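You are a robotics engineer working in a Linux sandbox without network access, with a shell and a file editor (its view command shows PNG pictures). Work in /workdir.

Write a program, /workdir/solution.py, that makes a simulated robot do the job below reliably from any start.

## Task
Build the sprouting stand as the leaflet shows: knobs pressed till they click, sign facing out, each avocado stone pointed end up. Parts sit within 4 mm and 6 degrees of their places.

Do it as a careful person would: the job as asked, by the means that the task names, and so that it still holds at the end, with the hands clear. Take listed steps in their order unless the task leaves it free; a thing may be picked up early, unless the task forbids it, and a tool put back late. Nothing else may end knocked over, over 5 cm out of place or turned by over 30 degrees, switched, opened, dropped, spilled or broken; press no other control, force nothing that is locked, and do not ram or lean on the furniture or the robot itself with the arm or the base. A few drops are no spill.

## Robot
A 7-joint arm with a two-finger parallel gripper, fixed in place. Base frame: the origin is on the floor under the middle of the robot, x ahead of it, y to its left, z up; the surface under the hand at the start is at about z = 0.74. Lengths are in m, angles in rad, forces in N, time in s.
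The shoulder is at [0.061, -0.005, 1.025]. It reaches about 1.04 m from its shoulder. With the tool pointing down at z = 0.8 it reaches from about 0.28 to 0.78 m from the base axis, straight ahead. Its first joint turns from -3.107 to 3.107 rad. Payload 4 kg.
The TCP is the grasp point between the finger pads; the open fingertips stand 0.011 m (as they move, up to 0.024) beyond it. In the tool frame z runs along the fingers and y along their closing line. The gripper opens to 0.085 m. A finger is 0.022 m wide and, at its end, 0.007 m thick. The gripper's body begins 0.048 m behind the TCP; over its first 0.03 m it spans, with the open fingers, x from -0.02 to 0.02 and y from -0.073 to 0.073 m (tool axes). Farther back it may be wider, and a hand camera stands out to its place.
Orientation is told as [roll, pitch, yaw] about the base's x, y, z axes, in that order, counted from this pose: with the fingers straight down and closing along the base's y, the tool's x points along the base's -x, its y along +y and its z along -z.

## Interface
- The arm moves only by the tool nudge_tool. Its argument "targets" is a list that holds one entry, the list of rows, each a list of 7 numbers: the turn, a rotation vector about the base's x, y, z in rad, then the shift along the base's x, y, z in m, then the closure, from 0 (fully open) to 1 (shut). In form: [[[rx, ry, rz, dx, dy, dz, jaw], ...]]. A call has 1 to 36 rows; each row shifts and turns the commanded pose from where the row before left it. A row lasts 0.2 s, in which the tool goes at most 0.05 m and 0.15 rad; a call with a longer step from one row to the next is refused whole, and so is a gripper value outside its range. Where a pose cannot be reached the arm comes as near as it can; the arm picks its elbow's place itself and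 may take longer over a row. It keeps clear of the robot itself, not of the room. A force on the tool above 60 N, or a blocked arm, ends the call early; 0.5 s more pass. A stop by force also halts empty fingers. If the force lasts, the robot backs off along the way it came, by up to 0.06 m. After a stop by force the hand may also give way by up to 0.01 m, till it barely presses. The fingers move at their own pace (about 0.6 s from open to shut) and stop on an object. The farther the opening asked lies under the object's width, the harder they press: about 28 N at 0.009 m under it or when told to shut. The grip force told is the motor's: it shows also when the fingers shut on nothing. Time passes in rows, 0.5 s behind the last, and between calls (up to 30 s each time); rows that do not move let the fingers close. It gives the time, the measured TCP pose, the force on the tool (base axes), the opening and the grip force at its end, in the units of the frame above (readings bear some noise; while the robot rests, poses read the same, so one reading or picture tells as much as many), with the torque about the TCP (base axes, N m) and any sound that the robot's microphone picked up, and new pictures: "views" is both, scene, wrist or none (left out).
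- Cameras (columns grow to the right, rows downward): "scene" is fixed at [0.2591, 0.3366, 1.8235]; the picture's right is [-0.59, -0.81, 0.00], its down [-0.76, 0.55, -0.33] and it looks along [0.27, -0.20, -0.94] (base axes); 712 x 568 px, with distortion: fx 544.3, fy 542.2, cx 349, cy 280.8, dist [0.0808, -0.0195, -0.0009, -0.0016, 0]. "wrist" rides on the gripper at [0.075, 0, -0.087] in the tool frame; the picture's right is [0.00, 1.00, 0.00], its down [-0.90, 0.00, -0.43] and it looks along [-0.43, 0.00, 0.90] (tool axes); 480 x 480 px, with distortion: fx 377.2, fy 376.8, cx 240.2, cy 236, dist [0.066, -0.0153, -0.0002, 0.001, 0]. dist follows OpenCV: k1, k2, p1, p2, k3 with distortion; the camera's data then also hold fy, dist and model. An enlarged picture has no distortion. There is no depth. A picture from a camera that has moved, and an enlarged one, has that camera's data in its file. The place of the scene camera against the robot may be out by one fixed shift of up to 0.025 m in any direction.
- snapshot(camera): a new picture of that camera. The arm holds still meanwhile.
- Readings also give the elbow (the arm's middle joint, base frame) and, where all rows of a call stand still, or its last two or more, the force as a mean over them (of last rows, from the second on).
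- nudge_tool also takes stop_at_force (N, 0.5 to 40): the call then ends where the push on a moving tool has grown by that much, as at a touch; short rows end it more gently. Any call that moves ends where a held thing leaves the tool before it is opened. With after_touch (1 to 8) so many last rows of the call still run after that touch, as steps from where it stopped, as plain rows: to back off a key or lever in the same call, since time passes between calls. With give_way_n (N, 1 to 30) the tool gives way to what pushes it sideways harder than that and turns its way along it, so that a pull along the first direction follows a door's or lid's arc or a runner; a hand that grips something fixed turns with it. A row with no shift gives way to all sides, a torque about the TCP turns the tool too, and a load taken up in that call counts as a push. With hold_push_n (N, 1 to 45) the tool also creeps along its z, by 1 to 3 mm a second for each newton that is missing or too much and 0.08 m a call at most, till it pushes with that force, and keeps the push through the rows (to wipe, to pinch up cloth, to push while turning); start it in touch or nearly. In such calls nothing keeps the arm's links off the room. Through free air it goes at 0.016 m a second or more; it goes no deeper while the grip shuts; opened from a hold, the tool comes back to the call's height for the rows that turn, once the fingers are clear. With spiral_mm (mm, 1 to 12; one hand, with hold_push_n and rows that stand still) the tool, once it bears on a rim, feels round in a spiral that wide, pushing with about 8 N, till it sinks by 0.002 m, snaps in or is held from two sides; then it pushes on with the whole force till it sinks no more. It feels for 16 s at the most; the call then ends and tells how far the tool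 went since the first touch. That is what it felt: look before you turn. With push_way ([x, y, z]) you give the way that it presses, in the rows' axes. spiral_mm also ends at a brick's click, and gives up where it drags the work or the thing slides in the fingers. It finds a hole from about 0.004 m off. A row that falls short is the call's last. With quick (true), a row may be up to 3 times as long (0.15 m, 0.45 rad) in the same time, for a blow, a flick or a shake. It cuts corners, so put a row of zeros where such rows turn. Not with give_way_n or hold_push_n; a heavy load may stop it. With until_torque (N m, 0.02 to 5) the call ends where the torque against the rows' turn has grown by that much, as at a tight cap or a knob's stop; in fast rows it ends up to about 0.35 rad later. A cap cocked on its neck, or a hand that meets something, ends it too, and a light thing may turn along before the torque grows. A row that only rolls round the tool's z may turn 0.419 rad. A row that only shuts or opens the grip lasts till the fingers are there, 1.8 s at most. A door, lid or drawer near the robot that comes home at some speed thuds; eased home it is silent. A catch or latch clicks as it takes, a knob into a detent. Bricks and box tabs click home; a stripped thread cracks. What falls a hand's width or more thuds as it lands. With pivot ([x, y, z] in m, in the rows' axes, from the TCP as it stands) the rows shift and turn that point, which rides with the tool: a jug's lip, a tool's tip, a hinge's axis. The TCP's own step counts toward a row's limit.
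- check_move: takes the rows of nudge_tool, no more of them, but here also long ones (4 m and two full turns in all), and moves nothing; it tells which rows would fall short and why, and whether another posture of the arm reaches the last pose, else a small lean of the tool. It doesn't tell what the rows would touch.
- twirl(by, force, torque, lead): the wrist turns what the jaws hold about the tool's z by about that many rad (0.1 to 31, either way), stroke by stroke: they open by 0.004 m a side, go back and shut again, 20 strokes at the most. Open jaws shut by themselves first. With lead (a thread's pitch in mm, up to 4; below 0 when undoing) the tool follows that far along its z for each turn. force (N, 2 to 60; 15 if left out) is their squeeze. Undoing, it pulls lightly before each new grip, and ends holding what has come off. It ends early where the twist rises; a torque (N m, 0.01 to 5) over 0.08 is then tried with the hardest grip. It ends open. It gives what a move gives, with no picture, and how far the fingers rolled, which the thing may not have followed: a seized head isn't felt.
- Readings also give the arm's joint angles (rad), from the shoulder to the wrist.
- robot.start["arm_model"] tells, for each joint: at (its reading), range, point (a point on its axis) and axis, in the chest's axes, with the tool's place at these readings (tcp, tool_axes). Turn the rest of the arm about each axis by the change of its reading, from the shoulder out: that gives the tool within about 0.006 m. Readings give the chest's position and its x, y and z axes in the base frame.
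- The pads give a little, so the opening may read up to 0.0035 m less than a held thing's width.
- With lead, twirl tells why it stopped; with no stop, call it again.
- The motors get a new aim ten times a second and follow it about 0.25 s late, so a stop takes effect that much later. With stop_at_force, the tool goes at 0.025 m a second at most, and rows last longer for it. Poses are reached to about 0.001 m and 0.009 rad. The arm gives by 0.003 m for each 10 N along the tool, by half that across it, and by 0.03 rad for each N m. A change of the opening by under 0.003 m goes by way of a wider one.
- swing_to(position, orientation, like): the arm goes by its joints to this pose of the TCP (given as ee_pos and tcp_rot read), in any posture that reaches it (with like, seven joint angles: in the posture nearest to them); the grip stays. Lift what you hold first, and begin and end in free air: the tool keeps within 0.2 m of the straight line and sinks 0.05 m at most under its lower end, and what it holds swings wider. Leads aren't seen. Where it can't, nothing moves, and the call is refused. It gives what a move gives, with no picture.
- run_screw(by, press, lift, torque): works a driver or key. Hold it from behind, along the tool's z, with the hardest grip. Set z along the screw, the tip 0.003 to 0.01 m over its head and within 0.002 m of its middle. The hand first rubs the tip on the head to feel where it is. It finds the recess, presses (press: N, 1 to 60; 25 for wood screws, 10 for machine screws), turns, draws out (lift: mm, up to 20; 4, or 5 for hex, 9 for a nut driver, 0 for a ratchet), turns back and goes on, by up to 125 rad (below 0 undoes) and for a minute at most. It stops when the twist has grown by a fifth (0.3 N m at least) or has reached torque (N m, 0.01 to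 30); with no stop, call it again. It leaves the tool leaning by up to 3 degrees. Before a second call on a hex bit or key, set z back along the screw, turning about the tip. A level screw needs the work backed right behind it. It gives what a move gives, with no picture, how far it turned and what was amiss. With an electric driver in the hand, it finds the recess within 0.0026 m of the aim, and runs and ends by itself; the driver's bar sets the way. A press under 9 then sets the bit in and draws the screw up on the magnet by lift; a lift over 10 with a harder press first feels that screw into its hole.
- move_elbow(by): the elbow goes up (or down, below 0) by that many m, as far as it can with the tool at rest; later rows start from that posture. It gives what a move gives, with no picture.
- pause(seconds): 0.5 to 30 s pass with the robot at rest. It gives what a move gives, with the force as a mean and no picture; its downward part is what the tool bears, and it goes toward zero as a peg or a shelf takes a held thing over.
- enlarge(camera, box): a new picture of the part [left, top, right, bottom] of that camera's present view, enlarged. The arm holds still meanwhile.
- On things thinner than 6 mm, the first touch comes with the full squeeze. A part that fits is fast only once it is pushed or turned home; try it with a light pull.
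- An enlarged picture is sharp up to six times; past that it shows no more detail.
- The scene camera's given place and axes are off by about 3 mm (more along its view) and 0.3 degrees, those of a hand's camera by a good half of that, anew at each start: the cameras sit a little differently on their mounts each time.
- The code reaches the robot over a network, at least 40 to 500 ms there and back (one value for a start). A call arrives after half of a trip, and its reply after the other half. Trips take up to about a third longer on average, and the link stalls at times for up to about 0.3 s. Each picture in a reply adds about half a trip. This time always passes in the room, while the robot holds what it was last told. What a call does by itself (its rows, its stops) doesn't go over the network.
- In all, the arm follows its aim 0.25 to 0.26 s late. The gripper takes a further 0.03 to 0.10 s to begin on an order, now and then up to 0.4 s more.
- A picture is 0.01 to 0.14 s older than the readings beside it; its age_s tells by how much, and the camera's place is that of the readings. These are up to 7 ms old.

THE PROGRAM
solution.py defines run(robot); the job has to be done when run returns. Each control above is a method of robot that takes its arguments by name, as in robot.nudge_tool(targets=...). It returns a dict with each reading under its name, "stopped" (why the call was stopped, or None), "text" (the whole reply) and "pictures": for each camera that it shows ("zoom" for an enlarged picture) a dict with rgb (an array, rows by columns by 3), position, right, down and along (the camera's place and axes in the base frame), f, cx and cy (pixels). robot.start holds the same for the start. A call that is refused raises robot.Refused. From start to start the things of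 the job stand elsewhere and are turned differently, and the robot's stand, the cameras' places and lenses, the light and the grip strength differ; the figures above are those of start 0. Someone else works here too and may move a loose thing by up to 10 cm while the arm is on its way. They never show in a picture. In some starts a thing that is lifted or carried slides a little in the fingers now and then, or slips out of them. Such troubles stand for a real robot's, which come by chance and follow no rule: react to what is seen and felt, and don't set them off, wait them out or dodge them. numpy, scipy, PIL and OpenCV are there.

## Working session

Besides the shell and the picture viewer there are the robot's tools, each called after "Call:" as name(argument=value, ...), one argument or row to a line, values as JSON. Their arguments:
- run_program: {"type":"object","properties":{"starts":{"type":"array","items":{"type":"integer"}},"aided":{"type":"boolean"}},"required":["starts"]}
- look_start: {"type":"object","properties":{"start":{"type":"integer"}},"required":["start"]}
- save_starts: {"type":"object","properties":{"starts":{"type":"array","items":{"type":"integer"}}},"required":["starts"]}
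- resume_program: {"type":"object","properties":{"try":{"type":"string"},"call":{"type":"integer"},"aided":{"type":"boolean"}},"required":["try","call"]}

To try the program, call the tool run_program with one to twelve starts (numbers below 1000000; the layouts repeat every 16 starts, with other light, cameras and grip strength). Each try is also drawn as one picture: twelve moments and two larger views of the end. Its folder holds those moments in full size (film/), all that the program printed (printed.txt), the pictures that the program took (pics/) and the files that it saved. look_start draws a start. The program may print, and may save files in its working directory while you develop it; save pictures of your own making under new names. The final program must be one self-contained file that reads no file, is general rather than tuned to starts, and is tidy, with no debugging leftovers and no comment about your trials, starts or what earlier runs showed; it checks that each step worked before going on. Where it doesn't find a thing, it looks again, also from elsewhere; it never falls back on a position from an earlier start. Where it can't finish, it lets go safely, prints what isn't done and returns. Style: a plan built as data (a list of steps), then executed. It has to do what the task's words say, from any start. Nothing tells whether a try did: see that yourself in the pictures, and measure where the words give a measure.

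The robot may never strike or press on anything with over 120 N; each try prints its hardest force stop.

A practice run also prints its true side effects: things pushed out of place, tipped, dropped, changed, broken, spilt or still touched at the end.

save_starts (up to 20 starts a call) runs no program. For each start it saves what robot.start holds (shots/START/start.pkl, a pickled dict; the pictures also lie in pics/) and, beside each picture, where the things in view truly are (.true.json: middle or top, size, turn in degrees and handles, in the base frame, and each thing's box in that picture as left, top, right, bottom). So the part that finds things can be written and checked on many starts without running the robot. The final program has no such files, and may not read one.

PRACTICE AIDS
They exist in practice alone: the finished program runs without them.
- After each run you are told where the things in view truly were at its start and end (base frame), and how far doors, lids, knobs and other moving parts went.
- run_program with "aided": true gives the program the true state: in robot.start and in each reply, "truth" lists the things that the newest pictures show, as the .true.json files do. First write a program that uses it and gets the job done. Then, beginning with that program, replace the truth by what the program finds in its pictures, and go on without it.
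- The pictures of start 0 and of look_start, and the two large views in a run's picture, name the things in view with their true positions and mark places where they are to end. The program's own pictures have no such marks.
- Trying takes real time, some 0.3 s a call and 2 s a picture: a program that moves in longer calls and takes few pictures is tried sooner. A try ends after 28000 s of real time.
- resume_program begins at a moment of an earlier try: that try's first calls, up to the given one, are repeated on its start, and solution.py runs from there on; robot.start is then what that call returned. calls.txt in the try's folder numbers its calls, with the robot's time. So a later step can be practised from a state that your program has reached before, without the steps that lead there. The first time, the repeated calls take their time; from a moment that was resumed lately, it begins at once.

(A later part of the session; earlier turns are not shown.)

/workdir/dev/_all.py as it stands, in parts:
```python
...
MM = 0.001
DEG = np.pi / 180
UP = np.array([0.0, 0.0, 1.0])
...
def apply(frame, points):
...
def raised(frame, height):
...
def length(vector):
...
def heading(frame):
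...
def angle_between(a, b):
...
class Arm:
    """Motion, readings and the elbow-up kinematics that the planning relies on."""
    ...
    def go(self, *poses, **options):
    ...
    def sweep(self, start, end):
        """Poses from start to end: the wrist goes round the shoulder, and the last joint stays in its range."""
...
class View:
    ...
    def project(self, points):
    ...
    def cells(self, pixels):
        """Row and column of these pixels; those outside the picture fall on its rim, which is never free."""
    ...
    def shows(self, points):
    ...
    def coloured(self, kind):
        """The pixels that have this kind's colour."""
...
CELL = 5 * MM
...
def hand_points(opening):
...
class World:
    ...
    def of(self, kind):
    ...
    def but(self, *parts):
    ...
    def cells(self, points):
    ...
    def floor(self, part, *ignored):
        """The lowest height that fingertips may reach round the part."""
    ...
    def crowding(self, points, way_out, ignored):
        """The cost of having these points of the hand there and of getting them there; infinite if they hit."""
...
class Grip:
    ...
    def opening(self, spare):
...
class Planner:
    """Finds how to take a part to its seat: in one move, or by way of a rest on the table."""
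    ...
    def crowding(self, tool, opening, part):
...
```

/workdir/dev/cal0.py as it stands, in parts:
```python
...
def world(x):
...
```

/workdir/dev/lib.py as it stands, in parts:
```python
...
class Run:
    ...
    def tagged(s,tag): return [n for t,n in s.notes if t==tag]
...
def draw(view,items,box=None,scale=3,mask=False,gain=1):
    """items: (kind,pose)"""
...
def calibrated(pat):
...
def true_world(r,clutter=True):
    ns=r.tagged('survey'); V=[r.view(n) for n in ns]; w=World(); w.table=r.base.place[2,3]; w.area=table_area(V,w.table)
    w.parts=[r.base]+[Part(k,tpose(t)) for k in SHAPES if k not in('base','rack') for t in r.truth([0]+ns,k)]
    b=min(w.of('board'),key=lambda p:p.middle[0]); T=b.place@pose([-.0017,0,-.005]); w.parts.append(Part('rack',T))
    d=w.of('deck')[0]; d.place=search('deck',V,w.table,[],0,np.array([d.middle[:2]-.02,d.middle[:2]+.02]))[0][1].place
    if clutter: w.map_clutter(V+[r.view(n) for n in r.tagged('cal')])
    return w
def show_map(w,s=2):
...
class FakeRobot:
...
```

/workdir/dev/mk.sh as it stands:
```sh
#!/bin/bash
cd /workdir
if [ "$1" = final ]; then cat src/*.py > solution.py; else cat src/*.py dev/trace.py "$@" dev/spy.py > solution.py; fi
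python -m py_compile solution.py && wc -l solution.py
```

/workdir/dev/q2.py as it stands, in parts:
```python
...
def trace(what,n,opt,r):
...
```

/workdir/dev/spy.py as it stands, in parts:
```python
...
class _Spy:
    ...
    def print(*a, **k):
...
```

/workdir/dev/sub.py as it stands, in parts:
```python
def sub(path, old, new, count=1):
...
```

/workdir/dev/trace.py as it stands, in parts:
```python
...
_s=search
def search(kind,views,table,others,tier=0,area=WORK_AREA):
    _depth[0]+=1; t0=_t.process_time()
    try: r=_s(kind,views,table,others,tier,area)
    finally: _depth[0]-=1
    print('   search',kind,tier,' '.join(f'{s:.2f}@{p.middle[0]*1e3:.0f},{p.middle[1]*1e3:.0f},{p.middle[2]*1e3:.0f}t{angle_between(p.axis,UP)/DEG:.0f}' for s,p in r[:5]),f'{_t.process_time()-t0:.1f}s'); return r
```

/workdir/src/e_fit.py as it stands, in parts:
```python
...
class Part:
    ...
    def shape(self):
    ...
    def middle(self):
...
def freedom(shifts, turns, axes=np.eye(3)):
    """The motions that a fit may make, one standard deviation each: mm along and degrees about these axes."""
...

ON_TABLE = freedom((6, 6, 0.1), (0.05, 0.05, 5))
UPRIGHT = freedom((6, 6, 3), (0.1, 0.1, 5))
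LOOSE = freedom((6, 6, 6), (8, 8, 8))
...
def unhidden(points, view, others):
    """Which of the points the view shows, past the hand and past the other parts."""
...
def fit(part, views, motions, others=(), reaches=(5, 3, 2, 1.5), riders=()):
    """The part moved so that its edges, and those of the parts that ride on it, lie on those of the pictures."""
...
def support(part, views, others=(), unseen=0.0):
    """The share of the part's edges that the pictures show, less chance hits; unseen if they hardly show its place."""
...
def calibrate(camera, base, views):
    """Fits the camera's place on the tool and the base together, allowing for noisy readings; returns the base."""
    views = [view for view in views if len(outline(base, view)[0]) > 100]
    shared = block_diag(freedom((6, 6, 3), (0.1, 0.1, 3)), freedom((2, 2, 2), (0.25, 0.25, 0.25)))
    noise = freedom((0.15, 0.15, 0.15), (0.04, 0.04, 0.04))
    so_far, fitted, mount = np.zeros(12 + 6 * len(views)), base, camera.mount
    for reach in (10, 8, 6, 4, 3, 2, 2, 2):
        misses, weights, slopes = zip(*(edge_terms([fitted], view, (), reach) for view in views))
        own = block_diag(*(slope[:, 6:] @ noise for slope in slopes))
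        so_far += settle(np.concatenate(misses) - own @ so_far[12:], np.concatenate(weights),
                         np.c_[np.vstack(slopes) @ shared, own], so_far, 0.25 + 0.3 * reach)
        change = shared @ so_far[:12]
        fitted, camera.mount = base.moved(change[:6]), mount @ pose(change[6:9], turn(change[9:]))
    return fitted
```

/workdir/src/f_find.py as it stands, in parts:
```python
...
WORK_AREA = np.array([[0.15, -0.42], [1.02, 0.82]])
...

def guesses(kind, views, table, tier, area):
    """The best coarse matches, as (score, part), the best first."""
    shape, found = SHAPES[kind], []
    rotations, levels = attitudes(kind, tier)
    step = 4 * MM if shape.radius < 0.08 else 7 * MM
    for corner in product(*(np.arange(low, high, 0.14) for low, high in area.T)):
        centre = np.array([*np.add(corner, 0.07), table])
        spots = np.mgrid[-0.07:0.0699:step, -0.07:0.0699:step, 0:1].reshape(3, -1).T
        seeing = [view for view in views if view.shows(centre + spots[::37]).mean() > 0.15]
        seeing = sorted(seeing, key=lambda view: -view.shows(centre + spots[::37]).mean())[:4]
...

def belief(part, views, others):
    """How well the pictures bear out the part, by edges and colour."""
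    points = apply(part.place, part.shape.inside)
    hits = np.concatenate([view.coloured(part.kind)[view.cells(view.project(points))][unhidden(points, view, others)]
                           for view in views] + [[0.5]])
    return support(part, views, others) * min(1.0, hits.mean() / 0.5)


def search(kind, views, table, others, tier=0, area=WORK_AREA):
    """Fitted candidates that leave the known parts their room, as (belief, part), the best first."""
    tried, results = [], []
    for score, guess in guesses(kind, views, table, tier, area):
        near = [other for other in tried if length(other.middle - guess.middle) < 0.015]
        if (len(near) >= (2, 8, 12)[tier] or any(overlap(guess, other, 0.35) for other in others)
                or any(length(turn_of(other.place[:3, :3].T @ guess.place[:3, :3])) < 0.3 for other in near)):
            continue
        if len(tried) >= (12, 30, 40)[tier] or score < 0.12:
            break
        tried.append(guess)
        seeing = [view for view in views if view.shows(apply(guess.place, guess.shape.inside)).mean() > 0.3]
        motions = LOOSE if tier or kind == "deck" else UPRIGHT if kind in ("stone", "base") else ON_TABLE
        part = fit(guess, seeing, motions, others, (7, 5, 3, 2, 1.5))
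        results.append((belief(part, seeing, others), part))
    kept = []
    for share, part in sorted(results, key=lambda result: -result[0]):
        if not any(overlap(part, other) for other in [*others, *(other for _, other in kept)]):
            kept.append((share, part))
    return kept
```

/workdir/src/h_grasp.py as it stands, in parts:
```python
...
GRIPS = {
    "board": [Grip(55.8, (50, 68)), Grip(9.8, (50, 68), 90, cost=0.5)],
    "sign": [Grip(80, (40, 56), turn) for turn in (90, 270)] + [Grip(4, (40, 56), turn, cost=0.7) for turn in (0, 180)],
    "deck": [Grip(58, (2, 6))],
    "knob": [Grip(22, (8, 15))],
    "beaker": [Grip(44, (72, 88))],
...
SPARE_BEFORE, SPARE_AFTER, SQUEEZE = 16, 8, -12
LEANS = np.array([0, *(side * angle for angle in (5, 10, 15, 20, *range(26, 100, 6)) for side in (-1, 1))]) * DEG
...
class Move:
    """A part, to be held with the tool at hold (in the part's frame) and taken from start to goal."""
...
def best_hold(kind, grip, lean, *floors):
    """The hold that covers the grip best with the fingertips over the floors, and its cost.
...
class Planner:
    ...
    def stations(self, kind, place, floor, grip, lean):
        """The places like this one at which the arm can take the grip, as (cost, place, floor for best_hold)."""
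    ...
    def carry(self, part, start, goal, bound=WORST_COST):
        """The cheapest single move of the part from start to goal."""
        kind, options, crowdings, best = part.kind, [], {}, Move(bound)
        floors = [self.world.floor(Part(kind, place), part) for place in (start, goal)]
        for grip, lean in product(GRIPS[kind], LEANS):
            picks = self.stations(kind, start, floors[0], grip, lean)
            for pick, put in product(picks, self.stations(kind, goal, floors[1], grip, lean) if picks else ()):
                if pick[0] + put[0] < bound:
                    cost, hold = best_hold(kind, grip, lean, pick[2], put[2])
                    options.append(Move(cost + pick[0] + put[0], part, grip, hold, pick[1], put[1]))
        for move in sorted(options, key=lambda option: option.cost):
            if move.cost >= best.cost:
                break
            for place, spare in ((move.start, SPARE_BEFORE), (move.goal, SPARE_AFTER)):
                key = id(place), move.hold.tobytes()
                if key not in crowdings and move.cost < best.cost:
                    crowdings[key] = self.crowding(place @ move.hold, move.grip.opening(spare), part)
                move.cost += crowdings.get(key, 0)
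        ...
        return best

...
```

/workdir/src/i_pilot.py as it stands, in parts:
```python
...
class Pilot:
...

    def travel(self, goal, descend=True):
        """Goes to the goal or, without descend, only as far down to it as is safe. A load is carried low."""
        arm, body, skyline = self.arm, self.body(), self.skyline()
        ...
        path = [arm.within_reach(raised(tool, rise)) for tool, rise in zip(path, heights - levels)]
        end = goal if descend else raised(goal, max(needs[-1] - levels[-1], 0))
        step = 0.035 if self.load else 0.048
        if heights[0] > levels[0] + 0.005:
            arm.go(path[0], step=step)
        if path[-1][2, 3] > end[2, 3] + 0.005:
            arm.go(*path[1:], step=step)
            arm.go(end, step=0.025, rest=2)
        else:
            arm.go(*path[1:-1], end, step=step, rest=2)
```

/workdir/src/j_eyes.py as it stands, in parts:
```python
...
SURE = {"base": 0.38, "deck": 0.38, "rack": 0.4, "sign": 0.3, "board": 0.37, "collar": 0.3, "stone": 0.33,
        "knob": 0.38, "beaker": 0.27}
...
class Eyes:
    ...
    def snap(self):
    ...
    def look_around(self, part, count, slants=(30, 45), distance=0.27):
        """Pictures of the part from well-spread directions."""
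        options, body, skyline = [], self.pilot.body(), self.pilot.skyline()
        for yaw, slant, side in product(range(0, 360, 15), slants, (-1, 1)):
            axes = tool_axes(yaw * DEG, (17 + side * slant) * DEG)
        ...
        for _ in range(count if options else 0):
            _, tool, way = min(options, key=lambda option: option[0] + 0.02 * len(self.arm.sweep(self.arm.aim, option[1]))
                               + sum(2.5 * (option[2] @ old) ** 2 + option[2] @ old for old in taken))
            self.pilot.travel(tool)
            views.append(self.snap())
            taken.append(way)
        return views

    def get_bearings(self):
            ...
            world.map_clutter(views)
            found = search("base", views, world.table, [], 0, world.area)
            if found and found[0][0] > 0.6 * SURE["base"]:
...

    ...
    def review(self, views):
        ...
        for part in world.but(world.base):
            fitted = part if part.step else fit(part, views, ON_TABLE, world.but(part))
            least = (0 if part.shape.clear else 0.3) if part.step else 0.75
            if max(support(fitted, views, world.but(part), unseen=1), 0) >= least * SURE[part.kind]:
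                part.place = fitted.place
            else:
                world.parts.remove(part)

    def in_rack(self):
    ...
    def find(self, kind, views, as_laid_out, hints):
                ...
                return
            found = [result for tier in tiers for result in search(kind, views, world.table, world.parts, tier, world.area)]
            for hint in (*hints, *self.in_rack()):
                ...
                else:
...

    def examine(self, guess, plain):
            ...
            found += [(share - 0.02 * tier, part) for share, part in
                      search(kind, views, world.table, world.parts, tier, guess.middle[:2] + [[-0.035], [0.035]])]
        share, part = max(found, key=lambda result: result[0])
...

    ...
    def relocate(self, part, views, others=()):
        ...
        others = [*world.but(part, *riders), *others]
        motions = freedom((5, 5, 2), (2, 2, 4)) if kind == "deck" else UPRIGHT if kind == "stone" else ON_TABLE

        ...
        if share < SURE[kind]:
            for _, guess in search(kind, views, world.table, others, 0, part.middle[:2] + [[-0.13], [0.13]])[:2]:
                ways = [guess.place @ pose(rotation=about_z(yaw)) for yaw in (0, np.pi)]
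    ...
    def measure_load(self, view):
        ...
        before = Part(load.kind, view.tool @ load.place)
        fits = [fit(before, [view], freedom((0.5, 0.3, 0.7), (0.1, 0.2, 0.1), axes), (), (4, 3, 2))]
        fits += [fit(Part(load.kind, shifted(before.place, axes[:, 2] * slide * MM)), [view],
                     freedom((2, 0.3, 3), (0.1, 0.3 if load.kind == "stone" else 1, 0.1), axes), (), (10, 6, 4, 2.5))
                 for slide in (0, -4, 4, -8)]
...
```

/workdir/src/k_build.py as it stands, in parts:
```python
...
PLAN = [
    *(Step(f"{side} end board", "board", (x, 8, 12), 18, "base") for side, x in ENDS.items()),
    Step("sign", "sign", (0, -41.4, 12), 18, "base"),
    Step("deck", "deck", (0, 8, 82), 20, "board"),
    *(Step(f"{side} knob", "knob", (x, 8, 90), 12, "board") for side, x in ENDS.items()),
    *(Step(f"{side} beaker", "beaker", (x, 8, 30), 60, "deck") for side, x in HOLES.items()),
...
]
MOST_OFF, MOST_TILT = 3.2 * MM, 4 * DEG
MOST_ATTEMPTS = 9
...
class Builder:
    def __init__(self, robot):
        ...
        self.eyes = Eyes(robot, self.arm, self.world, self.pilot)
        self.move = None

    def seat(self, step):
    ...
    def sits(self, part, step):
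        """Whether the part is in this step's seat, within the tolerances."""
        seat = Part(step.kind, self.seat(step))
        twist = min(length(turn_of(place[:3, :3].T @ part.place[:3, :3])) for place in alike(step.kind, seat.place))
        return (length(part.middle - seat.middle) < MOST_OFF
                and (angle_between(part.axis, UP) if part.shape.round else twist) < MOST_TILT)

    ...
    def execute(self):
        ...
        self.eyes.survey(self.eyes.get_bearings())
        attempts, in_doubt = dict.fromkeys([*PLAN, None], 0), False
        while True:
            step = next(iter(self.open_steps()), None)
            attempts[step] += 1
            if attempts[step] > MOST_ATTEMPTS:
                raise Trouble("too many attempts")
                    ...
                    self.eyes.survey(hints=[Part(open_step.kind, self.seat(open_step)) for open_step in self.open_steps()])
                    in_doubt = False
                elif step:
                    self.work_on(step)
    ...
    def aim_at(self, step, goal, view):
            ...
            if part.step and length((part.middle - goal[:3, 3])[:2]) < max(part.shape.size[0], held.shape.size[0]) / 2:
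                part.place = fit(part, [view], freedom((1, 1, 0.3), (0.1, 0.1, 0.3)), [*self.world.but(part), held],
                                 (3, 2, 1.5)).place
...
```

```bash
cd /workdir; python dev/calls.py 014_start29 356 446 stone | cut -c1-190
```

```text
356 snaps | [665 304 763] y152 t0
357 nudge10 t747 [434.6 359.4 845.8] F[ 0.2 -0.3  0.2] w53.9   | [434 357 767] y-85 t0
358 nudge3 t749 [433.8 358.6 837.3] F[ 0.2 -0.2  0.4] w54.4   | [434 357 767] y-85 t0
359 snaps | [434 357 767] y-85 t0
360 nudge2 t750 [433.3 358.9 818.4] F[-1.1  0.4 -0.9] w54.4   | [434 357 767] y-85 t0
361 nudge3 t752 [432.8 356.7 817.9] F[-0.6  0.2  0. ] w54.4   | [434 357 767] y-85 t0
362 nudge7 stop_=5 t754 [432.9 356.2 785. ] F[-0.2 -0.2  1. ] w54.4   | [434 357 767] y-85 t0
363 nudge2 t755 [432.9 356.1 785. ] F[-0.4 -0.3  0.7] w36.4   | [433 356 767] y-87 t2
364 nudge3 t756 [433.3 356.  809.6] F[-0.7 -0.1 -1.2] w36.4   | [434 356 792] y-87 t2
365 nudge1 t758 [433.1 356.1 814.8] F[-1.   0.3 -0.2] w36.4   | [434 356 797] y-87 t2
366 nudge14 t761 [481.4 124.8 932.2] F[-0.5 -0.4  0.1] w36.4   | [482 126 914] y-30 t2
367 snaps | [481 126 914] y-30 t2
368 nudge5 stop_=6 t764 [485.  125.8 915.9] F[-0.3  0.8  0.5] w36.4   | [485 127 898] y-30 t2
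369 nudge3 t765 [485.7 127.2 916.6] F[-0.7  0.1 -0.3] w36.4   | [486 128 899] y-30 t2
370 nudge17 stop_=3 t769 [485.8 128.1 899. ] F[ 0.4 -0.8 -0.1] w36.4 in row 15: the force on the tool changed by   | [486 129 881] y-30 t2
371 nudge2 t770 [485.8 128.1 899. ] F[ 0.3 -0.7 -0.4] w46.5   | [486 128 881] y-30 t2
372 nudge5 t772 [486.8 129.3 948.6] F[ 0.6 -0.4 -0.3] w46.5   | [486 128 881] y-30 t2
373 nudge1 t773 [487.3 129.6 959.8] F[-0.6  0.1 -0.8] w46.5   | [486 128 881] y-30 t2
374 nudge12 t776 [ 502.3  190.9 1007.5] F[ 0.3 -0.1 -0.3] w46.5   | [486 128 881] y-30 t2
375 snaps | [486 128 881] y-30 t2
376 nudge16 t781 [ 424.1  145.8 1007.5] F[-0.3  0.7 -0.2] w46.5   | [486 128 881] y-30 t2
377 snaps | [486 128 881] y-30 t2
378 nudge21 t802 [486.  128.9 960.7] F[-0.4  0.1 -0.4] w54.6   | [486 128 881] y-30 t2
379 nudge3 t803 [485.2 129.4 951. ] F[ 0.5 -1.3 -0.3] w54.6   | [486 128 881] y-30 t2
380 snaps | [486 128 881] y-30 t2
381 nudge2 t805 [485.8 127.7 931.9] F[-0.1 -0.6  0.6] w54.6   | [486 128 881] y-30 t2
382 nudge7 stop_=5 t807 [485.3 127.2 899.3] F[-0.7 -0.1  0. ] w54.6   | [486 128 881] y-30 t2
383 nudge2 t808 [485.3 127.3 899.4] F[ 0.8 -0.1 -0.5] w36.9   | [486 128 881] y-29 t3
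384 nudge3 t810 [485.5 128.4 924.8] F[-0.4  0.1 -0.3] w36.9   | [486 129 907] y-29 t3
385 nudge1 t811 [485.1 128.1 935.6] F[-0.8  0.7 -0.6] w36.9   | [486 129 917] y-29 t3
386 nudge9 t813 [483.4 125.6 931.5] F[0.5 0.3 0. ] w36.9   | [483 126 913] y15 t3
387 snaps | [483 126 913] y15 t3
388 nudge5 stop_=6 t816 [486.2 128.4 916.1] F[-0.5  0.1 -0.1] w36.9   | [486 129 898] y15 t3
389 nudge17 stop_=3 t819 [486.4 127.5 899.7] F[-0.5  0.   0.4] w36.9 in row 14: the force on the tool changed by   | [486 129 881] y15 t3
390 nudge2 t821 [486.4 127.6 899.7] F[-0.9  0.5 -0.7] w45.5   | [486 128 881] y15 t3
391 nudge5 t822 [486.3 128.4 950.6] F[0.3 0.6 0. ] w45.5   | [486 128 881] y15 t3
392 nudge1 t824 [485.6 128.4 961.1] F[0.1 0.1 0.7] w45.5   | [486 128 881] y15 t3
393 nudge8 t826 [ 503.5  190.1 1009. ] F[ 0.3  0.7 -0.4] w45.5   | [486 128 881] y15 t3
394 snaps | [486 128 881] y15 t3
395 nudge16 t830 [ 424.6  144.2 1008.7] F[ 0.1 -0.9  0.7] w45.5   | [486 128 881] y15 t3
396 snaps | [486 128 881] y15 t3
397 nudge21 t852 [488.8 131.2 960.6] F[-0.9  0.5  0.2] w54.2   | [486 128 881] y15 t3
398 nudge3 t854 [489.2 130.  950.5] F[ 1.  -1.3  1.1] w54.2   | [486 128 881] y15 t3
399 snaps | [486 128 881] y15 t3
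400 nudge2 t855 [488.7 129.8 932.4] F[0.5 0.1 0.7] w54.2   | [486 128 881] y15 t3
401 nudge3 t856 [488.  129.3 931.3] F[-0.3 -0.2  1.2] w54.2   | [486 128 881] y15 t3
402 nudge3 t858 [487.8 129.5 932.6] F[ 0.  -0.1 -0.6] w54.2   | [486 128 881] y15 t3
403 nudge7 stop_=5 t860 [487.3 129.9 901.1] F[ 0.  -0.7 -0.5] w54.2   | [486 128 881] y15 t3
404 nudge3 t861 [487.4 129.1 898.9] F[ 0.1 -0.6 -0.6] w54.2   | [486 128 881] y15 t3
405 nudge2 t863 [487.5 129.1 899.1] F[-0.7  1.3  0.3] w36.7   | [486 128 881] y15 t3
406 nudge3 t864 [487.5 128.3 925.2] F[0.4 0.5 0.1] w36.7   | [486 127 908] y15 t3
407 nudge1 t865 [488.  129.7 935.6] F[ 0.2 -0.1  0.4] w36.7   | [486 129 918] y15 t3
408 nudge11 t868 [483.1 128.7 932.8] F[-0.1  0.9  0.1] w36.7   | [483 126 915] y75 t2
409 snaps | [483 126 915] y75 t2
410 nudge5 stop_=6 t871 [485.6 131.2 915.9] F[ 0.1 -0.7 -0.6] w36.7   | [485 128 898] y75 t2
411 nudge3 t872 [485.4 132.2 915.8] F[-0.2  0.5  0. ] w36.7   | [485 129 898] y75 t2
412 nudge3 t873 [486.5 132.6 915.5] F[-0.2  0.  -0.6] w36.7   | [486 129 898] y75 t2
413 nudge3 t874 [486.8 131.5 916.6] F[ 0. -1. -1.] w36.7   | [487 129 899] y75 t2
414 nudge3 t876 [485.4 132.3 915.5] F[-0.7 -0.5 -0.2] w36.7   | [485 129 898] y75 t2
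415 nudge17 stop_=3 t879 [485.8 131.6 899. ] F[-0.4 -0.2  0. ] w36.7 in row 14: the force on the tool changed by   | [486 129 881] y75 t2
416 nudge2 t881 [485.7 132.  899. ] F[ 0.5 -0.1 -0.2] w45.7   | [486 128 881] y75 t2
417 nudge5 t882 [484.9 133.3 950.3] F[-0.2  0.2 -0.3] w45.7   | [486 128 881] y75 t2
418 nudge1 t884 [485.1 132.4 960.7] F[ 1.  -0.5  0.2] w45.7   | [486 128 881] y75 t2
419 nudge7 t886 [ 502.2  189.9 1007.7] F[-0.3 -0.1 -0.3] w45.7   | [486 128 881] y75 t2
420 snaps | [486 128 881] y75 t2
421 nudge16 t890 [ 423.9  144.4 1008.1] F[-0.6 -0.5  0.2] w45.7   | [486 128 881] y75 t2
422 snaps | [486 128 881] y75 t2
423 nudge18 t912 [488.2 131.9 961.3] F[-0.4 -0.4  0. ] w53.6   | [486 128 881] y75 t2
424 nudge3 t914 [487.8 132.1 950.7] F[-0.4 -1.2  0.9] w53.6   | [486 128 881] y75 t2
425 snaps | [486 128 881] y75 t2
426 nudge2 t915 [487.8 131.9 931.3] F[ 0.4 -0.6  0.4] w53.6   | [486 128 881] y75 t2
427 nudge7 stop_=5 t918 [489.9 131.8 897.6] F[-0.5  0.2  0. ] w53.6   | [486 128 881] y75 t2
428 nudge3 t919 [487.7 131.1 900. ] F[ 0.2 -0.9 -1. ] w53.6   | [486 128 881] y75 t2
429 nudge3 t920 [488.9 131.5 899.7] F[0.6 0.2 0.8] w53.6   | [486 128 881] y75 t2
430 nudge2 t922 [488.9 131.5 900. ] F[-0.9 -0.3  1. ] w36.8   | [486 128 881] y75 t3
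431 nudge3 t923 [489.2 130.3 925.3] F[ 0.1  1.4 -0.6] w36.2   | [486 128 905] y76 t4
432 nudge1 t924 [488.9 130.2 937.9] F[ 0.4 -0.4 -0.8] w36.2   | [486 127 918] y76 t4
433 nudge7 t926 [485.8 131.  933.6] F[-0.5 -0.5  0.1] w36.2   | [484 126 914] y105 t4
434 snaps | [484 126 914] y105 t4
435 nudge5 stop_=6 t929 [487.5 133.1 918.1] F[-0.4  0.2 -0.3] w36.2   | [485 128 898] y105 t4
436 nudge3 t930 [487.7 134.4 918. ] F[ 0.6 -0.2 -0.9] w36.2   | [486 130 898] y105 t4
437 nudge17 stop_=3 t934 [488.2 133.7 901.3] F[ 0.  -0.8  0.9] w36.2 in row 15: the force on the tool changed by   | [486 129 882] y105 t4
438 nudge2 t935 [488.1 134.9 901.1] F[ 0.6  0.  -0.3] w45.6   | [486 129 881] y105 t4
439 nudge5 t937 [488.  136.9 951.4] F[0.3 0.  0. ] w45.6   | [486 129 881] y105 t4
440 nudge1 t938 [487.1 136.8 960.7] F[-0.2 -0.2 -1. ] w45.6   | [486 129 881] y105 t4
441 nudge7 t940 [ 503.1  189.3 1008.4] F[-0.2  0.1 -0.4] w45.6   | [486 129 881] y105 t4
442 snaps | [486 129 881] y105 t4
443 nudge16 t944 [ 424.   145.3 1009.8] F[0.4 0.3 0.3] w45.6   | [486 129 881] y105 t4
444 snaps | [486 129 881] y105 t4
445 nudge27 t969 [490.9 125.5 960.7] F[-0.7  0.4  0.7] w53.6   | [486 129 881] y105 t4
446 nudge3 t970 [490.5 126.5 952.1] F[-0.2 -0.3 -0.6] w53.6   | [486 129 881] y105 t4
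```

```bash
cd /workdir; grep -n -A32 'look_over_stand' runs/014_start28/out.txt | head -48 | cut -c1-150; python dev/calls.py 014_start29 141 156 knob | cut -c1-170;  grep -A8 '^\[141\] work_on' runs/014_start29/out.txt | cut -c1-200
```

```text
187:[356] look_over_stand 
188-[362] review [v358 v360 v362]
189-[362]    support base(416.1,180.7,754.0 y13.8 t0.1) 0.41
190-[362]   relocate base(416.3,181.3,754.9 y13.9 t0.2) [v358 v360 v362] -> True base(416.1,180.7,754.0 y13.8 t0.1) 1.6s
191-[362]    support rack(466.2,551.8,748.9 y-18.2 t0.0) 0.50
192-[362]    support board(298.1,159.9,794.2 y-165.8 t0.2) 0.49
193-[362]    support board(530.1,216.7,795.1 y-166.9 t0.4) 0.14
194-[362]    support sign(425.9,140.5,779.1 y13.8 t0.2) 0.14
195-[362]    support deck(414.2,187.9,825.8 y-166.2 t0.1) 0.51
196-[362]    support knob(297.4,160.3,839.7 y-121.2 t0.1) 0.55
197-[362]    support knob(530.1,215.8,839.8 y-91.0 t0.3) 0.05
198-[362]    support beaker(414.5,187.6,815.4 y-91.0 t0.4) 0.32
199-[362]    support beaker(343.8,170.2,814.6 y-166.0 t0.3) 0.40
200-[362]    support beaker(482.5,204.5,814.2 y-150.9 t0.2) 0.35
201-[362]    support collar(414.0,186.9,864.2 y-121.5 t0.2) 0.47
202-[362]    support collar(344.0,171.0,864.2 y-136.2 t0.0) 0.45
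203-[362]    support collar(483.2,203.9,864.5 y148.7 t0.2) 0.38
204-[362]    support stone(413.6,187.2,881.3 y133.5 t2.1) 0.42
205-[362]    support stone(343.6,171.9,880.6 y163.7 t2.3) 0.24
206-[362]    support stone(483.4,203.9,880.4 y118.8 t0.4) 0.37
207-[362]    support stone(414.0,186.9,881.9 y133.5 t2.5) 0.52
208-[362]   inspect stone(413.6,187.2,881.3 y133.5 t2.1) middle stone [v358 v360 v362] -> None stone(414.0,186.9,881.9 y133.5 t2.5) 0.1s
209-[362]    support stone(344.1,171.1,881.9 y163.7 t1.3) 0.50
210-[362]   inspect stone(343.6,171.9,880.6 y163.7 t2.3) left stone [v358 v360 v362] -> None stone(344.1,171.1,881.9 y163.7 t1.3) 0.1s
211-[362]    support stone(483.6,203.7,881.2 y118.8 t2.1) 0.47
212-[362]   inspect stone(483.4,203.9,880.4 y118.8 t0.4) right stone [v358 v360 v362] -> None stone(483.6,203.7,881.2 y118.8 t2.1) 0.1s
213-[362] work_on right knob
214-[362] right knob: a knob is nowhere to be seen
215-[362] free_hand 
216-[364] survey 
217-[386] review [v366 v368 v370..]
218-[386]    support base(416.2,181.3,754.3 y13.8 t0.1) 0.47
219-[386]   relocate base(416.1,180.7,754.0 y13.8 t0.1) [v366 v368 v370..] -> True base(416.2,181.3,754.3 y13.8 t0.1) 2.7s
--
247:[400] look_over_stand 
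248-[407] review [v403 v405 v407]
249-[407]    support base(416.7,181.0,753.9 y13.9 t0.1) 0.45
250-[407]   relocate base(416.2,181.3,754.3 y13.8 t0.1) [v403 v405 v407] -> True base(416.7,181.0,753.9 y13.9 t0.1) 1.7s
251-[407]    support rack(466.7,550.7,748.7 y-18.3 t0.0) 0.49
252-[407]    support board(298.7,160.2,794.1 y-165.7 t0.2) 0.42
253-[407]    support board(530.6,217.2,795.0 y-166.8 t0.4) 0.15
254-[407]    support sign(426.5,140.8,779.0 y13.9 t0.2) 0.17
255-[407]    support deck(414.7,188.3,825.6 y-166.1 t0.1) 0.53
256-[407]    support knob(298.0,160.5,839.6 y-121.2 t0.2) 0.50
257-[407]    support beaker(415.0,188.0,815.3 y-90.9 t0.4) 0.33
258-[407]    support beaker(344.4,170.4,814.5 y-165.9 t0.4) 0.43
259-[407]    support beaker(483.0,204.9,814.1 y-150.9 t0.3) 0.26
260-[407]    support collar(414.5,187.3,864.0 y-121.4 t0.2) 0.47
141 snaps | [ 477 -154  750] y108 t0
142 nudge9 t326 [ 603.3 -144.3  884.9] F[-0.5  0.6 -0.3] w37.5   | [ 603 -146  750] y35 t0
143 nudge5 t328 [ 601.6 -145.   817.1] F[ 0.8 -0.2  0.8] w37.5   | [ 603 -146  750] y35 t0
144 snaps | [ 603 -146  750] y35 t0
145 nudge2 t330 [ 603.6 -145.3  799.3] F[0.3 0.1 0.2] w37.5   | [ 603 -146  750] y35 t0
146 nudge3 t331 [ 603.  -146.7  798.2] F[-0.5  0.4  0.5] w37.5   | [ 579 -242  750] y26 t0
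147 nudge3 t332 [ 602.8 -145.5  798.3] F[0.7 0.1 0.3] w37.5   | [ 579 -242  750] y26 t0
148 nudge7 stop_=5 t334 [ 602.5 -145.3  765.2] F[-1.   0.2 -0.5] w37.5   | [ 579 -242  750] y26 t0
149 nudge3 t336 [ 603.1 -146.6  766.1] F[-0.6 -0.1  0.7] w37.5   | [ 579 -242  750] y26 t0
150 nudge3 t337 [ 603.8 -145.8  766.3] F[0.  0.7 0.2] w37.5   | [ 579 -242  750] y26 t0
151 nudge2 t338 [ 603.7 -145.9  766.2] F[ 0.7 -0.4  0.4] w9.3   | [ 579 -242  750] y26 t0
152 nudge2 t340 [ 603.7 -145.9  766.3] F[-0.2  0.2  0.7] w37.6   | [ 579 -242  750] y26 t0
153 nudge3 t341 [ 602.  -145.5  817.9] F[ 0.9  0.2 -0.5] w37.6   | [ 579 -242  750] y26 t0
154 nudge7 t343 [ 602.5 -145.5  967.6] F[-0.3  0.3 -0.3] w37.6   | [ 579 -242  750] y26 t0
155 nudge2 t345 [ 602.5 -145.5  967.3] F[ 0.1 -0.1  0.5] w84.9   | [ 579 -242  750] y26 t0
156 nudge10 t348 [ 367.8 -173.6 1077.1] F[ 0.2 -0.5  0. ] w84.9   | [ 477 -154  750] y108 t0
[141] work_on left knob
[141] pick_up Move(0.5 knob(603.2,-145.4,750.7 y-0.0 t0.0) w22 lean0)
[144]    support knob(603.2,-145.8,750.7 y0.0 t0.0) 0.54
[144]   relocate knob(603.2,-145.4,750.7 y-0.0 t0.0) [v144] [] -> True knob(603.2,-145.8,750.7 y0.0 t0.0) 0.1s
[153] left knob: the fingers did not close on the knob as they should
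[153] free_hand 
[155] survey 
[177] review [v157 v159 v161..]
[177]    support base(479.8,119.4,754.8 y-33.0 t0.3) 0.42
```

```bash
cd /workdir; head -42 runs/014_start32/out.txt | cut -c1-220; python - <<'E'
import pickle
L=pickle.load(open('runs/014_start32/log.pkl','rb'))
print(L['notes'][0][2]['area'])
E
```

```text
[23]    search base 0 0.52@396,79,757t0 7.7s
[45] survey [v3 v5 v7..]
[45]    search deck 0 0.57@611,193,753t14 0.11@621,53,747t5 0.10@601,194,759t5 0.09@614,280,760t3 7.5s
[45]    search rack 0 0.43@604,478,750t0 7.6s
[45]    search sign 0 0.55@190,53,776t0 0.52@190,47,776t0 0.48@190,32,776t0 0.46@554,479,776t0 0.40@190,23,776t0 1.2s
[45]    support sign(554.0,478.6,775.5 y-89.8 t0.0) 0.50
[45] examine sign(189.8,52.5,775.5 y90.1 t0.0) True
[49]    support sign(188.7,51.8,775.5 y90.5 t0.0) 0.15
[49]    search sign 0 0.22@172,82,776t0 0.19@172,50,776t0 0.16@171,26,775t0 0.14@155,54,776t0 0.13@167,86,775t0 0.9s
[49]    search sign 1 0.36@170,49,765t3 0.35@172,85,781t2 0.34@170,70,765t3 0.34@170,38,765t3 0.34@184,26,782t1 1.9s
[49]    search sign 2 0.35@178,85,766t168 0.34@178,49,766t168 0.34@178,44,766t12 0.33@178,73,766t12 0.31@178,29,766t167 7.5s
[49]   read_sign sign(169.9,48.5,765.3 y89.9 t2.8) [v47 v49] -> 0.87 sign(169.9,48.5,765.3 y-90.1 t177.2) 0.0s
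[49]    search board 0 0.49@656,478,791t0 0.49@605,479,792t0 4.7s
[49]    support board(605.5,478.6,791.6 y0.9 t0.0) 0.47
[49]    support board(656.1,478.0,791.6 y0.2 t0.0) 0.47
[49]    search collar 0 0.50@780,-143,752t0 0.44@652,-145,752t0 0.40@554,-98,752t0 0.18@869,-316,752t0 0.14@906,189,751t0 1.6s
[49]    search stone 0 0.61@715,371,766t0 0.60@499,378,770t0 0.58@565,376,770t0 0.21@798,117,769t0 0.14@794,32,768t0 1.2s
[49]    search knob 0 0.57@478,268,752t0 0.52@338,-44,752t0 0.29@887,-329,752t0 0.26@945,327,752t0 0.23@859,-415,752t0 0.8s
[49]    search beaker 0 0.40@699,-39,788t0 0.38@476,-39,787t0 0.37@571,-28,787t0 0.20@612,194,788t0 0.19@632,-338,788t0 2.3s
[49] work_on left end board
[49] pick_up Move(0.6 board(605.5,478.6,791.6 y0.9 t0.0) w55.8 lean-15)
[52]    support board(604.5,478.3,791.5 y2.4 t0.0) 0.41
[52]   relocate board(605.5,478.6,791.6 y0.9 t0.0) [v52] [] -> True board(604.5,478.3,791.5 y2.4 t0.0) 0.0s
[58] insert left end board [-120.    8.   12.]
[61]   load board(274.8,90.3,836.3 y179.0 t0.3) shift [-0.9  0.3  0.9] turn [-0.1 -0.1  0.1] support 0.43
[61]    support base(398.1,79.0,756.3 y-1.3 t0.0) 0.31
[61]    search base 0 0.37@271,82,756t0 1.5s
[61]    support base(272.4,81.7,755.6 y-1.5 t0.0) 0.30
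[61]   relocate base(395.9,79.5,756.5 y-1.2 t0.0) [v61] [board(274.8,90.3,836.3 y179.0 t0.3)] -> True base(398.1,79.0,756.3 y-1.3 t0.0) 1.7s
[61]   aim_at left end board [278.3  89.6 753.3] v61 -> [278.3  89.6 753.3]  0.0s
[67]   load board(279.1,89.7,835.7 y178.5 t0.8) shift [ 0.3  0.2 -0. ] turn [0.  0.5 0. ] support 0.41
[67]    support base(398.0,78.4,756.2 y-1.5 t0.1) 0.46
[67]   relocate base(398.1,79.0,756.3 y-1.3 t0.0) [v67] [board(279.1,89.7,835.7 y178.5 t0.8)] -> True base(398.0,78.4,756.2 y-1.5 t0.1) 0.1s
[67]   aim_at left end board [278.2  89.6 753. ] v67 -> [278.2  89.6 753. ]  0.0s
[72]   load board(276.8,90.4,836.0 y178.5 t0.2) shift [-0.5 -0.1  0.3] turn [ 0.1 -0.2  0.1] support 0.46
[72]    support base(397.9,78.4,756.1 y-1.5 t0.1) 0.43
[72]   relocate base(398.0,78.4,756.2 y-1.5 t0.1) [v72] [board(276.8,90.4,836.0 y178.5 t0.2)] -> True base(397.9,78.4,756.1 y-1.5 t0.1) 0.1s
[72]   aim_at left end board [278.2  89.4 752.9] v72 -> [278.2  89.4 752.9]  0.0s
[77]   load board(279.5,89.1,835.9 y178.4 t0.6) shift [ 0.4  0.1 -0.1] turn [0.1 0.5 0. ] support 0.46
[77]    support base(397.7,78.3,756.1 y-1.5 t0.1) 0.51
[77]   relocate base(397.9,78.4,756.1 y-1.5 t0.1) [v77] [board(279.5,89.1,835.9 y178.4 t0.6)] -> True base(397.7,78.3,756.1 y-1.5 t0.1) 0.1s
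[77]   aim_at left end board [277.9  89.4 752.9] v77 -> [277.9  89.4 752.9]  0.0s
[[ 0.195 -0.42 ]
 [ 0.955  0.82 ]]
```

```bash
cd /workdir/dev; cat > e1.py <<'E'
from sub import sub
sub('src/e_fit.py','''ON_TABLE = freedom((6, 6, 0.1), (0.05, 0.05, 5))
UPRIGHT = freedom((6, 6, 3), (0.1, 0.1, 5))''','''ON_TABLE = freedom((6, 6, 0), (0, 0, 5))
UPRIGHT = freedom((6, 6, 3), (0, 0, 5))''')
sub('src/e_fit.py','freedom((6, 6, 3), (0.1, 0.1, 3)), freedom((2, 2, 2)','freedom((6, 6, 1), (0, 0, 3)), freedom((2, 2, 2)')
sub('src/f_find.py','''def belief(part, views, others):
    """How well the pictures bear out the part, by edges and colour."""
    points = apply(part.place, part.shape.inside)
    hits = np.concatenate([view.coloured(part.kind)[view.cells(view.project(points))][unhidden(points, view, others)]
                           for view in views] + [[0.5]])
    return support(part, views, others) * min(1.0, hits.mean() / 0.5)
''','''def colour_match(part, views, others):
    """The share of what the pictures show of the part that has its colour; a half if they show none of it."""
    points = apply(part.place, part.shape.inside)
    hits = [view.coloured(part.kind)[view.cells(view.project(points))][unhidden(points, view, others)] for view in views]
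    return np.concatenate([*hits, [0.5] * 10]).mean()


def belief(part, views, others):
    """How well the pictures bear out the part, by edges and colour."""
    return support(part, views, others) * min(1.0, colour_match(part, views, others) / 0.5)
''')
sub('src/f_find.py','''        results.append((belief(part, seeing, others), part))
''','''        if part.middle[0] > world.area[0, 0] + 0.01:
            results.append((belief(part, seeing, others), part))
''')
sub('src/f_find.py','def search(kind, views, table, others, tier=0, area=WORK_AREA):','def search(kind, views, world, others, tier=0, area=None):')
sub('src/f_find.py','guesses(kind, views, table, tier, area):\n        near','guesses(kind, views, world.table, tier, world.area if area is None else area):\n        near')
sub('src/f_find.py','UPRIGHT if kind in ("stone", "base") else','UPRIGHT if kind == "stone" else')
sub('src/j_eyes.py','search("base", views, world.table, [], 0, world.area)','search("base", views, world, [])')
sub('src/j_eyes.py','search(kind, views, world.table, world.parts, tier, world.area)','search(kind, views, world, world.parts, tier)')
sub('src/j_eyes.py','search(kind, views, world.table, world.parts, tier, guess','search(kind, views, world, world.parts, tier, guess')
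sub('src/j_eyes.py','search(kind, views, world.table, others, 0,','search(kind, views, world, others, 0,')
sub('dev/trace.py','def search(kind,views,table,others,tier=0,area=WORK_AREA):','def search(kind,views,table,others,tier=0,area=None):')
sub('src/j_eyes.py','''            fitted = part if part.step else fit(part, views, ON_TABLE, world.but(part))
            least = (0 if part.shape.clear else 0.3) if part.step else 0.75
            if max(support(fitted, views, world.but(part), unseen=1), 0) >= least * SURE[part.kind]:
                part.place = fitted.place
            else:
                world.parts.remove(part)
''','''            others = world.but(part)
            if part.step:
                there = part.shape.clear or colour_match(part, views, others) > 0.3
            else:
                part.place = fit(part, views, ON_TABLE, others).place
                there = support(part, views, others, unseen=1) > 0.75 * SURE[part.kind]
            if not there:
                world.parts.remove(part)
''')
sub('src/j_eyes.py','''                               + sum(2.5 * (option[2] @ old) ** 2 + option[2] @ old for old in taken))
            self.pilot.travel(tool)
            views.append(self.snap())
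            taken.append(way)
''','''                               + sum(likeness(option, old) for old in taken))
            self.pilot.travel(taken[-1][1])
            views.append(self.snap())
''')
sub('src/j_eyes.py','''            _, tool, way = min(options, key=lambda option: option[0] + 0.02 * len(self.arm.sweep(self.arm.aim, option[1]))
                               + sum(likeness(option, old) for old in taken))
''','''            taken.append(min(options, key=lambda option: option[0] + sum(likeness(option, old) for old in taken)
                             + 0.02 * len(self.arm.sweep(self.arm.aim, option[1]))))
''')
sub('src/j_eyes.py','''        options, body, skyline = [], self.pilot.body(), self.pilot.skyline()
''','''        def likeness(a, b):
            return 2.5 * (a[2] @ b[2]) ** 2 + a[2] @ b[2] + 3 * np.exp(-(angle_between(a[1][:3, 2], b[1][:3, 2]) / 0.5) ** 2)

        options, body, skyline = [], self.pilot.body(), self.pilot.skyline()
''')
sub('src/j_eyes.py','''        fits = [fit(before, [view], freedom((0.5, 0.3, 0.7), (0.1, 0.2, 0.1), axes), (), (4, 3, 2))]
''','''        twist = {"board": 1.0, "sign": 0.7, "deck": 0.2}.get(load.kind, 0)
        fits = [fit(before, [view], freedom((0.5, 0.3, 0.7), (0, 0.2, twist), axes), (), (4, 3, 2))]
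''')
sub('src/j_eyes.py','(0.1, 0.3 if load.kind == "stone" else 1, 0.1), axes)','(0, 0.3 if load.kind == "stone" else 1, twist), axes)')
sub('src/i_pilot.py','''    def travel(self, goal, descend=True):
        """Goes to the goal or, without descend, only as far down to it as is safe. A load is carried low."""''','''    def travel(self, goal):
        """Goes to the goal. A load is carried low."""''')
sub('src/i_pilot.py','''        end = goal if descend else raised(goal, max(needs[-1] - levels[-1], 0))
''','')
sub('src/i_pilot.py','''        if path[-1][2, 3] > end[2, 3] + 0.005:
            arm.go(*path[1:], step=step)
            arm.go(end, step=0.025, rest=2)
        else:
            arm.go(*path[1:-1], end, step=step, rest=2)''','''        if path[-1][2, 3] > goal[2, 3] + 0.005:
            arm.go(*path[1:], step=step)
            arm.go(goal, step=0.025, rest=2)
        else:
            arm.go(*path[1:-1], goal, step=step, rest=2)''')
sub('src/k_build.py','MOST_OFF, MOST_TILT = 3.2 * MM, 4 * DEG','MOST_OFF, MOST_TILT = 4 * MM, 6 * DEG')
sub('src/k_build.py','''        """Whether the part is in this step's seat, within the tolerances."""
''','''        """Whether the part is in this step's seat: well within the tolerances or, after several attempts, within them."""
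        share = 0.78 if self.attempts[step] < 4 else 1
''')
sub('src/k_build.py','< MOST_OFF\n','< share * MOST_OFF\n')
sub('src/k_build.py','< MOST_TILT)','< share * MOST_TILT)')
sub('src/k_build.py','''        attempts, in_doubt = dict.fromkeys([*PLAN, None], 0), False
''','''        in_doubt = False
''')
sub('src/k_build.py','''            attempts[step] += 1
            if attempts[step] > MOST''','''            self.attempts[step] += 1
            if self.attempts[step] > MOST''')
sub('src/k_build.py','''        self.move = None
''','''        self.attempts = dict.fromkeys([*PLAN, None], 0)
        self.move = None
''')
sub('src/k_build.py','freedom((1, 1, 0.3), (0.1, 0.1, 0.3))','freedom((1, 1, 0), (0, 0, 0.3))')
sub('src/h_grasp.py','''        kind, options, crowdings, best = part.kind, [], {}, Move(bound)
        floors = [self.world.floor(Part(kind, place), part) for place in (start, goal)]
        for grip, lean in product(GRIPS[kind], LEANS):
            picks = self.stations(kind, start, floors[0], grip, lean)
            for pick, put in product(picks, self.stations(kind, goal, floors[1], grip, lean) if picks else ()):
                if pick[0] + put[0] < bound:
                    cost, hold = best_hold(kind, grip, lean, pick[2], put[2])
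                    options.append(Move(cost + pick[0] + put[0], part, grip, hold, pick[1], put[1]))
        for move in sorted(options, key=lambda option: option.cost):
            if move.cost >= best.cost:
                break
            for place, spare in ((move.start, SPARE_BEFORE), (move.goal, SPARE_AFTER)):
''','''        kind, options, crowdings, best = part.kind, [], {}, Move(bound)
        floors = [self.world.floor(Part(kind, place), part) for place in (start, goal)]
        for grip, lean in product(GRIPS[kind], LEANS):
            picks = self.stations(kind, start, floors[0], grip, lean)
            puts = self.stations(kind, goal, floors[1], grip, lean) if picks else ()
            options += [(pick[0] + put[0], grip, lean, pick, put) for pick, put in product(picks, puts)]
        for cost, grip, lean, pick, put in sorted(options, key=lambda option: option[0]):
            if cost >= best.cost:
                break
            if any(cost + best_hold(kind, grip, lean, floor)[0] >= best.cost for floor in (put[2], pick[2])):
                continue
            extra, hold = best_hold(kind, grip, lean, pick[2], put[2])
            move = Move(cost + extra, part, grip, hold, pick[1], put[1])
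            for place, spare in ((move.start, SPARE_BEFORE), (move.goal, SPARE_AFTER)):
''')
E
python e1.py; cat t11.py; sed -i "s/search('deck',V,w.table,/search('deck',V,w,/" lib.py
```

```text
from lib import *
from multiprocessing import Pool
class FakeRobot:
    def __init__(s,start): s.start=start
SEATS=[('board',(.12,.008,.012)),('board',(-.12,.008,.012)),('sign',(0,-.0414,.012)),('deck',(0,.008,.082)),('knob',(.12,.008,.09)),('knob',(-.12,.008,.09))]+[(k,(x,.008,z)) for k,z in(('beaker',.03),('collar',.114),('stone',.118)) for x in(0,.072,-.072)]
def job(p):
    cv2.setNumThreads(1)
    r=calibrated(p); w=true_world(r); a=Arm(FakeRobot(r.log[0])); P=Planner(a,w); o=p[-2:]+' '; t0=time.time()
    for k,s in SEATS:
        seat=w.base.place@pose(s)
        for _ in range(3):
            try: m,d=P.to_seat([q for q in w.of(k) if not q.step],seat)
            except Trouble: o+=f' {k[:3]}:NONE'; break
            lean=np.arctan2(-m.hold[2,0],-m.hold[2,2])/DEG
            tip=apply(m.hold,[0,0,fingertip(m.grip.opening(-1))])
            o+=f" {k[:3]}{'' if d else '*'}:{m.cost:.1f}/{lean:.0f}"+(f"w{m.grip.width:.0f}" if k in('board','sign') else '')
            m.part.place=m.goal
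            if d: m.part.step=1; break
    return o+' %.0fs'%(time.time()-t0)
with Pool(2) as P:
    for o in P.imap(job,RUNS): print(o)
```

```bash
cd /workdir/dev; export OMP_NUM_THREADS=1 OPENBLAS_NUM_THREADS=1; python t11.py 2>&1 | tail -12 | cut -c1-260; ./mk.sh
```

```text
16  boa:0.4/-10w56 boa:0.8/20w56 sig:0.2/-0w80 dec:1.8/-0 kno:0.5/-0 kno:0.9/15 bea:0.0/-0 bea:0.0/-0 bea:0.2/5 col:0.0/-0 col:0.1/5 col:0.2/-5 sto:1.5/-0 sto:2.3/-0 sto:2.3/-10 13s
17  boa:0.7/10w56 boa:0.6/-0w10 sig:0.0/-0w80 dec:0.6/-0 kno:0.5/-0 kno:0.6/5 bea:0.0/-0 bea:0.0/-0 bea:0.1/-0 col:0.0/-0 col:0.1/5 col:1.2/-26 sto:1.5/-0 sto:2.4/-15 sto:3.2/-0 23s
18  boa:1.5/-10w10 boa:0.8/-10w10 sig:1.0/-10w4 dec:0.9/5 kno:0.5/-0 kno:0.5/-0 bea:0.0/-0 bea:0.1/-0 bea:0.9/20 col:0.0/-0 col:0.0/-0 col:0.1/-0 sto:1.5/-0 sto:1.8/-0 sto:3.0/-32 17s
19  boa:0.4/10w56 boa:0.7/20w56 sig:0.0/-0w80 dec:2.9/10 kno:0.6/5 kno:0.9/15 bea:0.0/-0 bea:0.2/-5 bea:0.8/-20 col:0.0/-0 col:0.3/5 col:0.4/10 sto:1.5/-0 sto:1.9/-5 sto:2.7/-26 12s
20  boa:0.3/-10w56 boa:0.6/-15w56 sig:0.1/-0w80 dec:3.8/-0 kno:0.5/-0 kno:0.9/15 bea:0.0/-0 bea:0.0/-0 bea:0.4/10 col:0.0/-0 col:0.0/-0 col:1.3/-32 sto:1.5/-0 sto:1.8/-5 sto:2.8/-0 14s
21  boa:1.0/26w56 boa:0.9/-15w10 sig:0.6/15w80 dec:3.6/-0 kno:0.6/5 kno:0.7/5 bea:0.0/-0 bea:0.0/-0 bea:0.1/-0 col:0.0/-0 col:0.0/-0 col:0.0/-0 sto:1.7/-0 sto:2.0/-0 sto:2.4/-20 15s
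22  boa:0.2/5w56 boa:0.1/-5w56 sig:0.1/-0w80 dec:1.3/-0 kno:0.5/-0 kno:0.6/-0 bea:0.0/-0 bea:0.3/10 bea:0.6/15 col:0.0/-0 col:0.0/-0 col:0.2/5 sto:1.5/-0 sto:1.6/-0 sto:2.2/-10 14s
23  boa:0.4/-15w56 boa:0.8/20w56 sig:0.2/-5w80 dec:5.3/15 kno:0.6/5 kno:0.8/5 bea:0.0/-0 bea:0.0/-0 bea:0.8/-20 col:0.0/-0 col:0.0/-0 col:0.1/5 sto:1.6/-0 sto:1.8/-0 sto:3.0/-32 17s
24  boa:0.4/-15w56 boa:0.9/-26w56 sig:0.1/-5w80 dec:NONE kno:0.0/-0 kno:0.5/10 bea:0.0/-0 bea:0.0/-0 bea:0.0/-0 col:0.1/-0 col:0.1/5 col:0.1/5 sto:1.5/-0 sto:1.8/-0 sto:2.7/-26 13s
25  boa:0.3/-10w56 boa:0.9/20w56 sig:0.1/-0w80 dec:1.8/-0 kno:0.5/-0 kno:1.9/5 bea:0.1/-0 bea:0.2/5 bea:0.3/5 col:0.0/-0 col:0.1/-0 col:1.2/-26 sto:1.5/-0 sto:1.6/-0 sto:2.4/-20 13s
26  boa:0.3/10w56 boa:0.5/-15w56 sig:0.0/-0w80 dec:0.1/-0 kno:0.5/-0 kno:0.7/5 bea:0.0/-0 bea:0.0/-0 bea:0.4/10 col:0.0/-0 col:0.1/5 col:0.8/-20 sto:1.5/-0 sto:1.8/-0 sto:2.7/-26 13s
27  boa:0.2/-5w56 boa:0.6/-15w56 sig:0.0/-0w80 dec:1.4/-0 kno:0.6/5 kno:0.7/5 bea:0.0/-0 bea:0.0/-0 bea:1.1/-26 col:0.0/-0 col:0.1/-0 col:0.1/-0 sto:1.5/-0 sto:2.7/-26 sto:4.6/-0 23s
1748 solution.py
```

```bash
cd /workdir/dev; export OMP_NUM_THREADS=1 OPENBLAS_NUM_THREADS=1; cat > t12.py <<'E'
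from lib import *
ims=[]
for p in ('010_start24','010_start23','010_start20'):
    r=calibrated(p); w=true_world(r); a=Arm(FakeRobot(r.log[0])); P=Planner(a,w)
    d=w.of('deck')[0]; print(p,d.middle,heading(d.place)/DEG,angle_between(d.axis,UP)/DEG, w.floor(d)-w.table)
    g=GRIPS['deck'][0]
    for lean in (0,15*DEG,-15*DEG):
        for c,pl,fl in P.stations('deck',d.place,w.floor(d),g,lean):
            hc,h=best_hold('deck',g,lean,fl); T=pl@h; pts=apply(T,hand_points(g.opening(16)))
            vox=(pts-[*WORK_AREA[0],w.table+CELL/2])/CELL; gap=ndimage.map_coordinates(w.gaps,vox.T,order=1,mode='nearest')
            print('  ',round(lean/DEG),'%.2f %.2f %.2f'%(c,hc,P.crowding(T,g.opening(16),d)),gap.min(),pts[gap.argmin()])
    V=[r.view(n) for n in r.tagged('survey')]
    v=max(V,key=lambda v:v.shows(d.hull).mean()-length(v.project(d.middle)-240)/500)
    ims+= [cv2.resize(draw(v,[('deck',d.place)],(0,0,480,480),1),(440,440)),cv2.resize(show_map(w,2),(620,440),interpolation=0)]
cv2.imwrite('o.png',np.vstack([np.hstack(ims[i:i+2]) for i in (0,2,4)]))
E
rm -f o.png; python t12.py
```

```text
010_start24 [0.71 0.24 0.75] 81.51491439759228 16.409464399936486 0.0008000000000000229
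010_start23 [0.71 0.35 0.76] 88.14682840044861 3.789267204181468 0.0008000000000000229
   15 0.33 0.02 4.80 -0.014189380028831024 [0.78 0.35 0.81]
   -15 0.33 0.02 4.80 -0.014189380028831024 [0.78 0.35 0.81]
010_start20 [0.68 0.18 0.76] 89.92301908432836 2.0394122026745842 0.0008000000000000229
   0 0.02 0.02 3.71 -0.010293687886962886 [0.76 0.19 0.84]
   0 0.02 0.02 3.71 -0.010293687886962886 [0.76 0.19 0.84]
   15 0.20 0.02 3.71 -0.01031015099994704 [0.76 0.18 0.84]
   15 0.20 0.02 3.70 -0.010285791140221648 [0.76 0.17 0.84]
   -15 0.20 0.02 3.70 -0.010285791140221648 [0.76 0.17 0.84]
   -15 0.20 0.02 3.71 -0.01031015099994704 [0.76 0.18 0.84]
```

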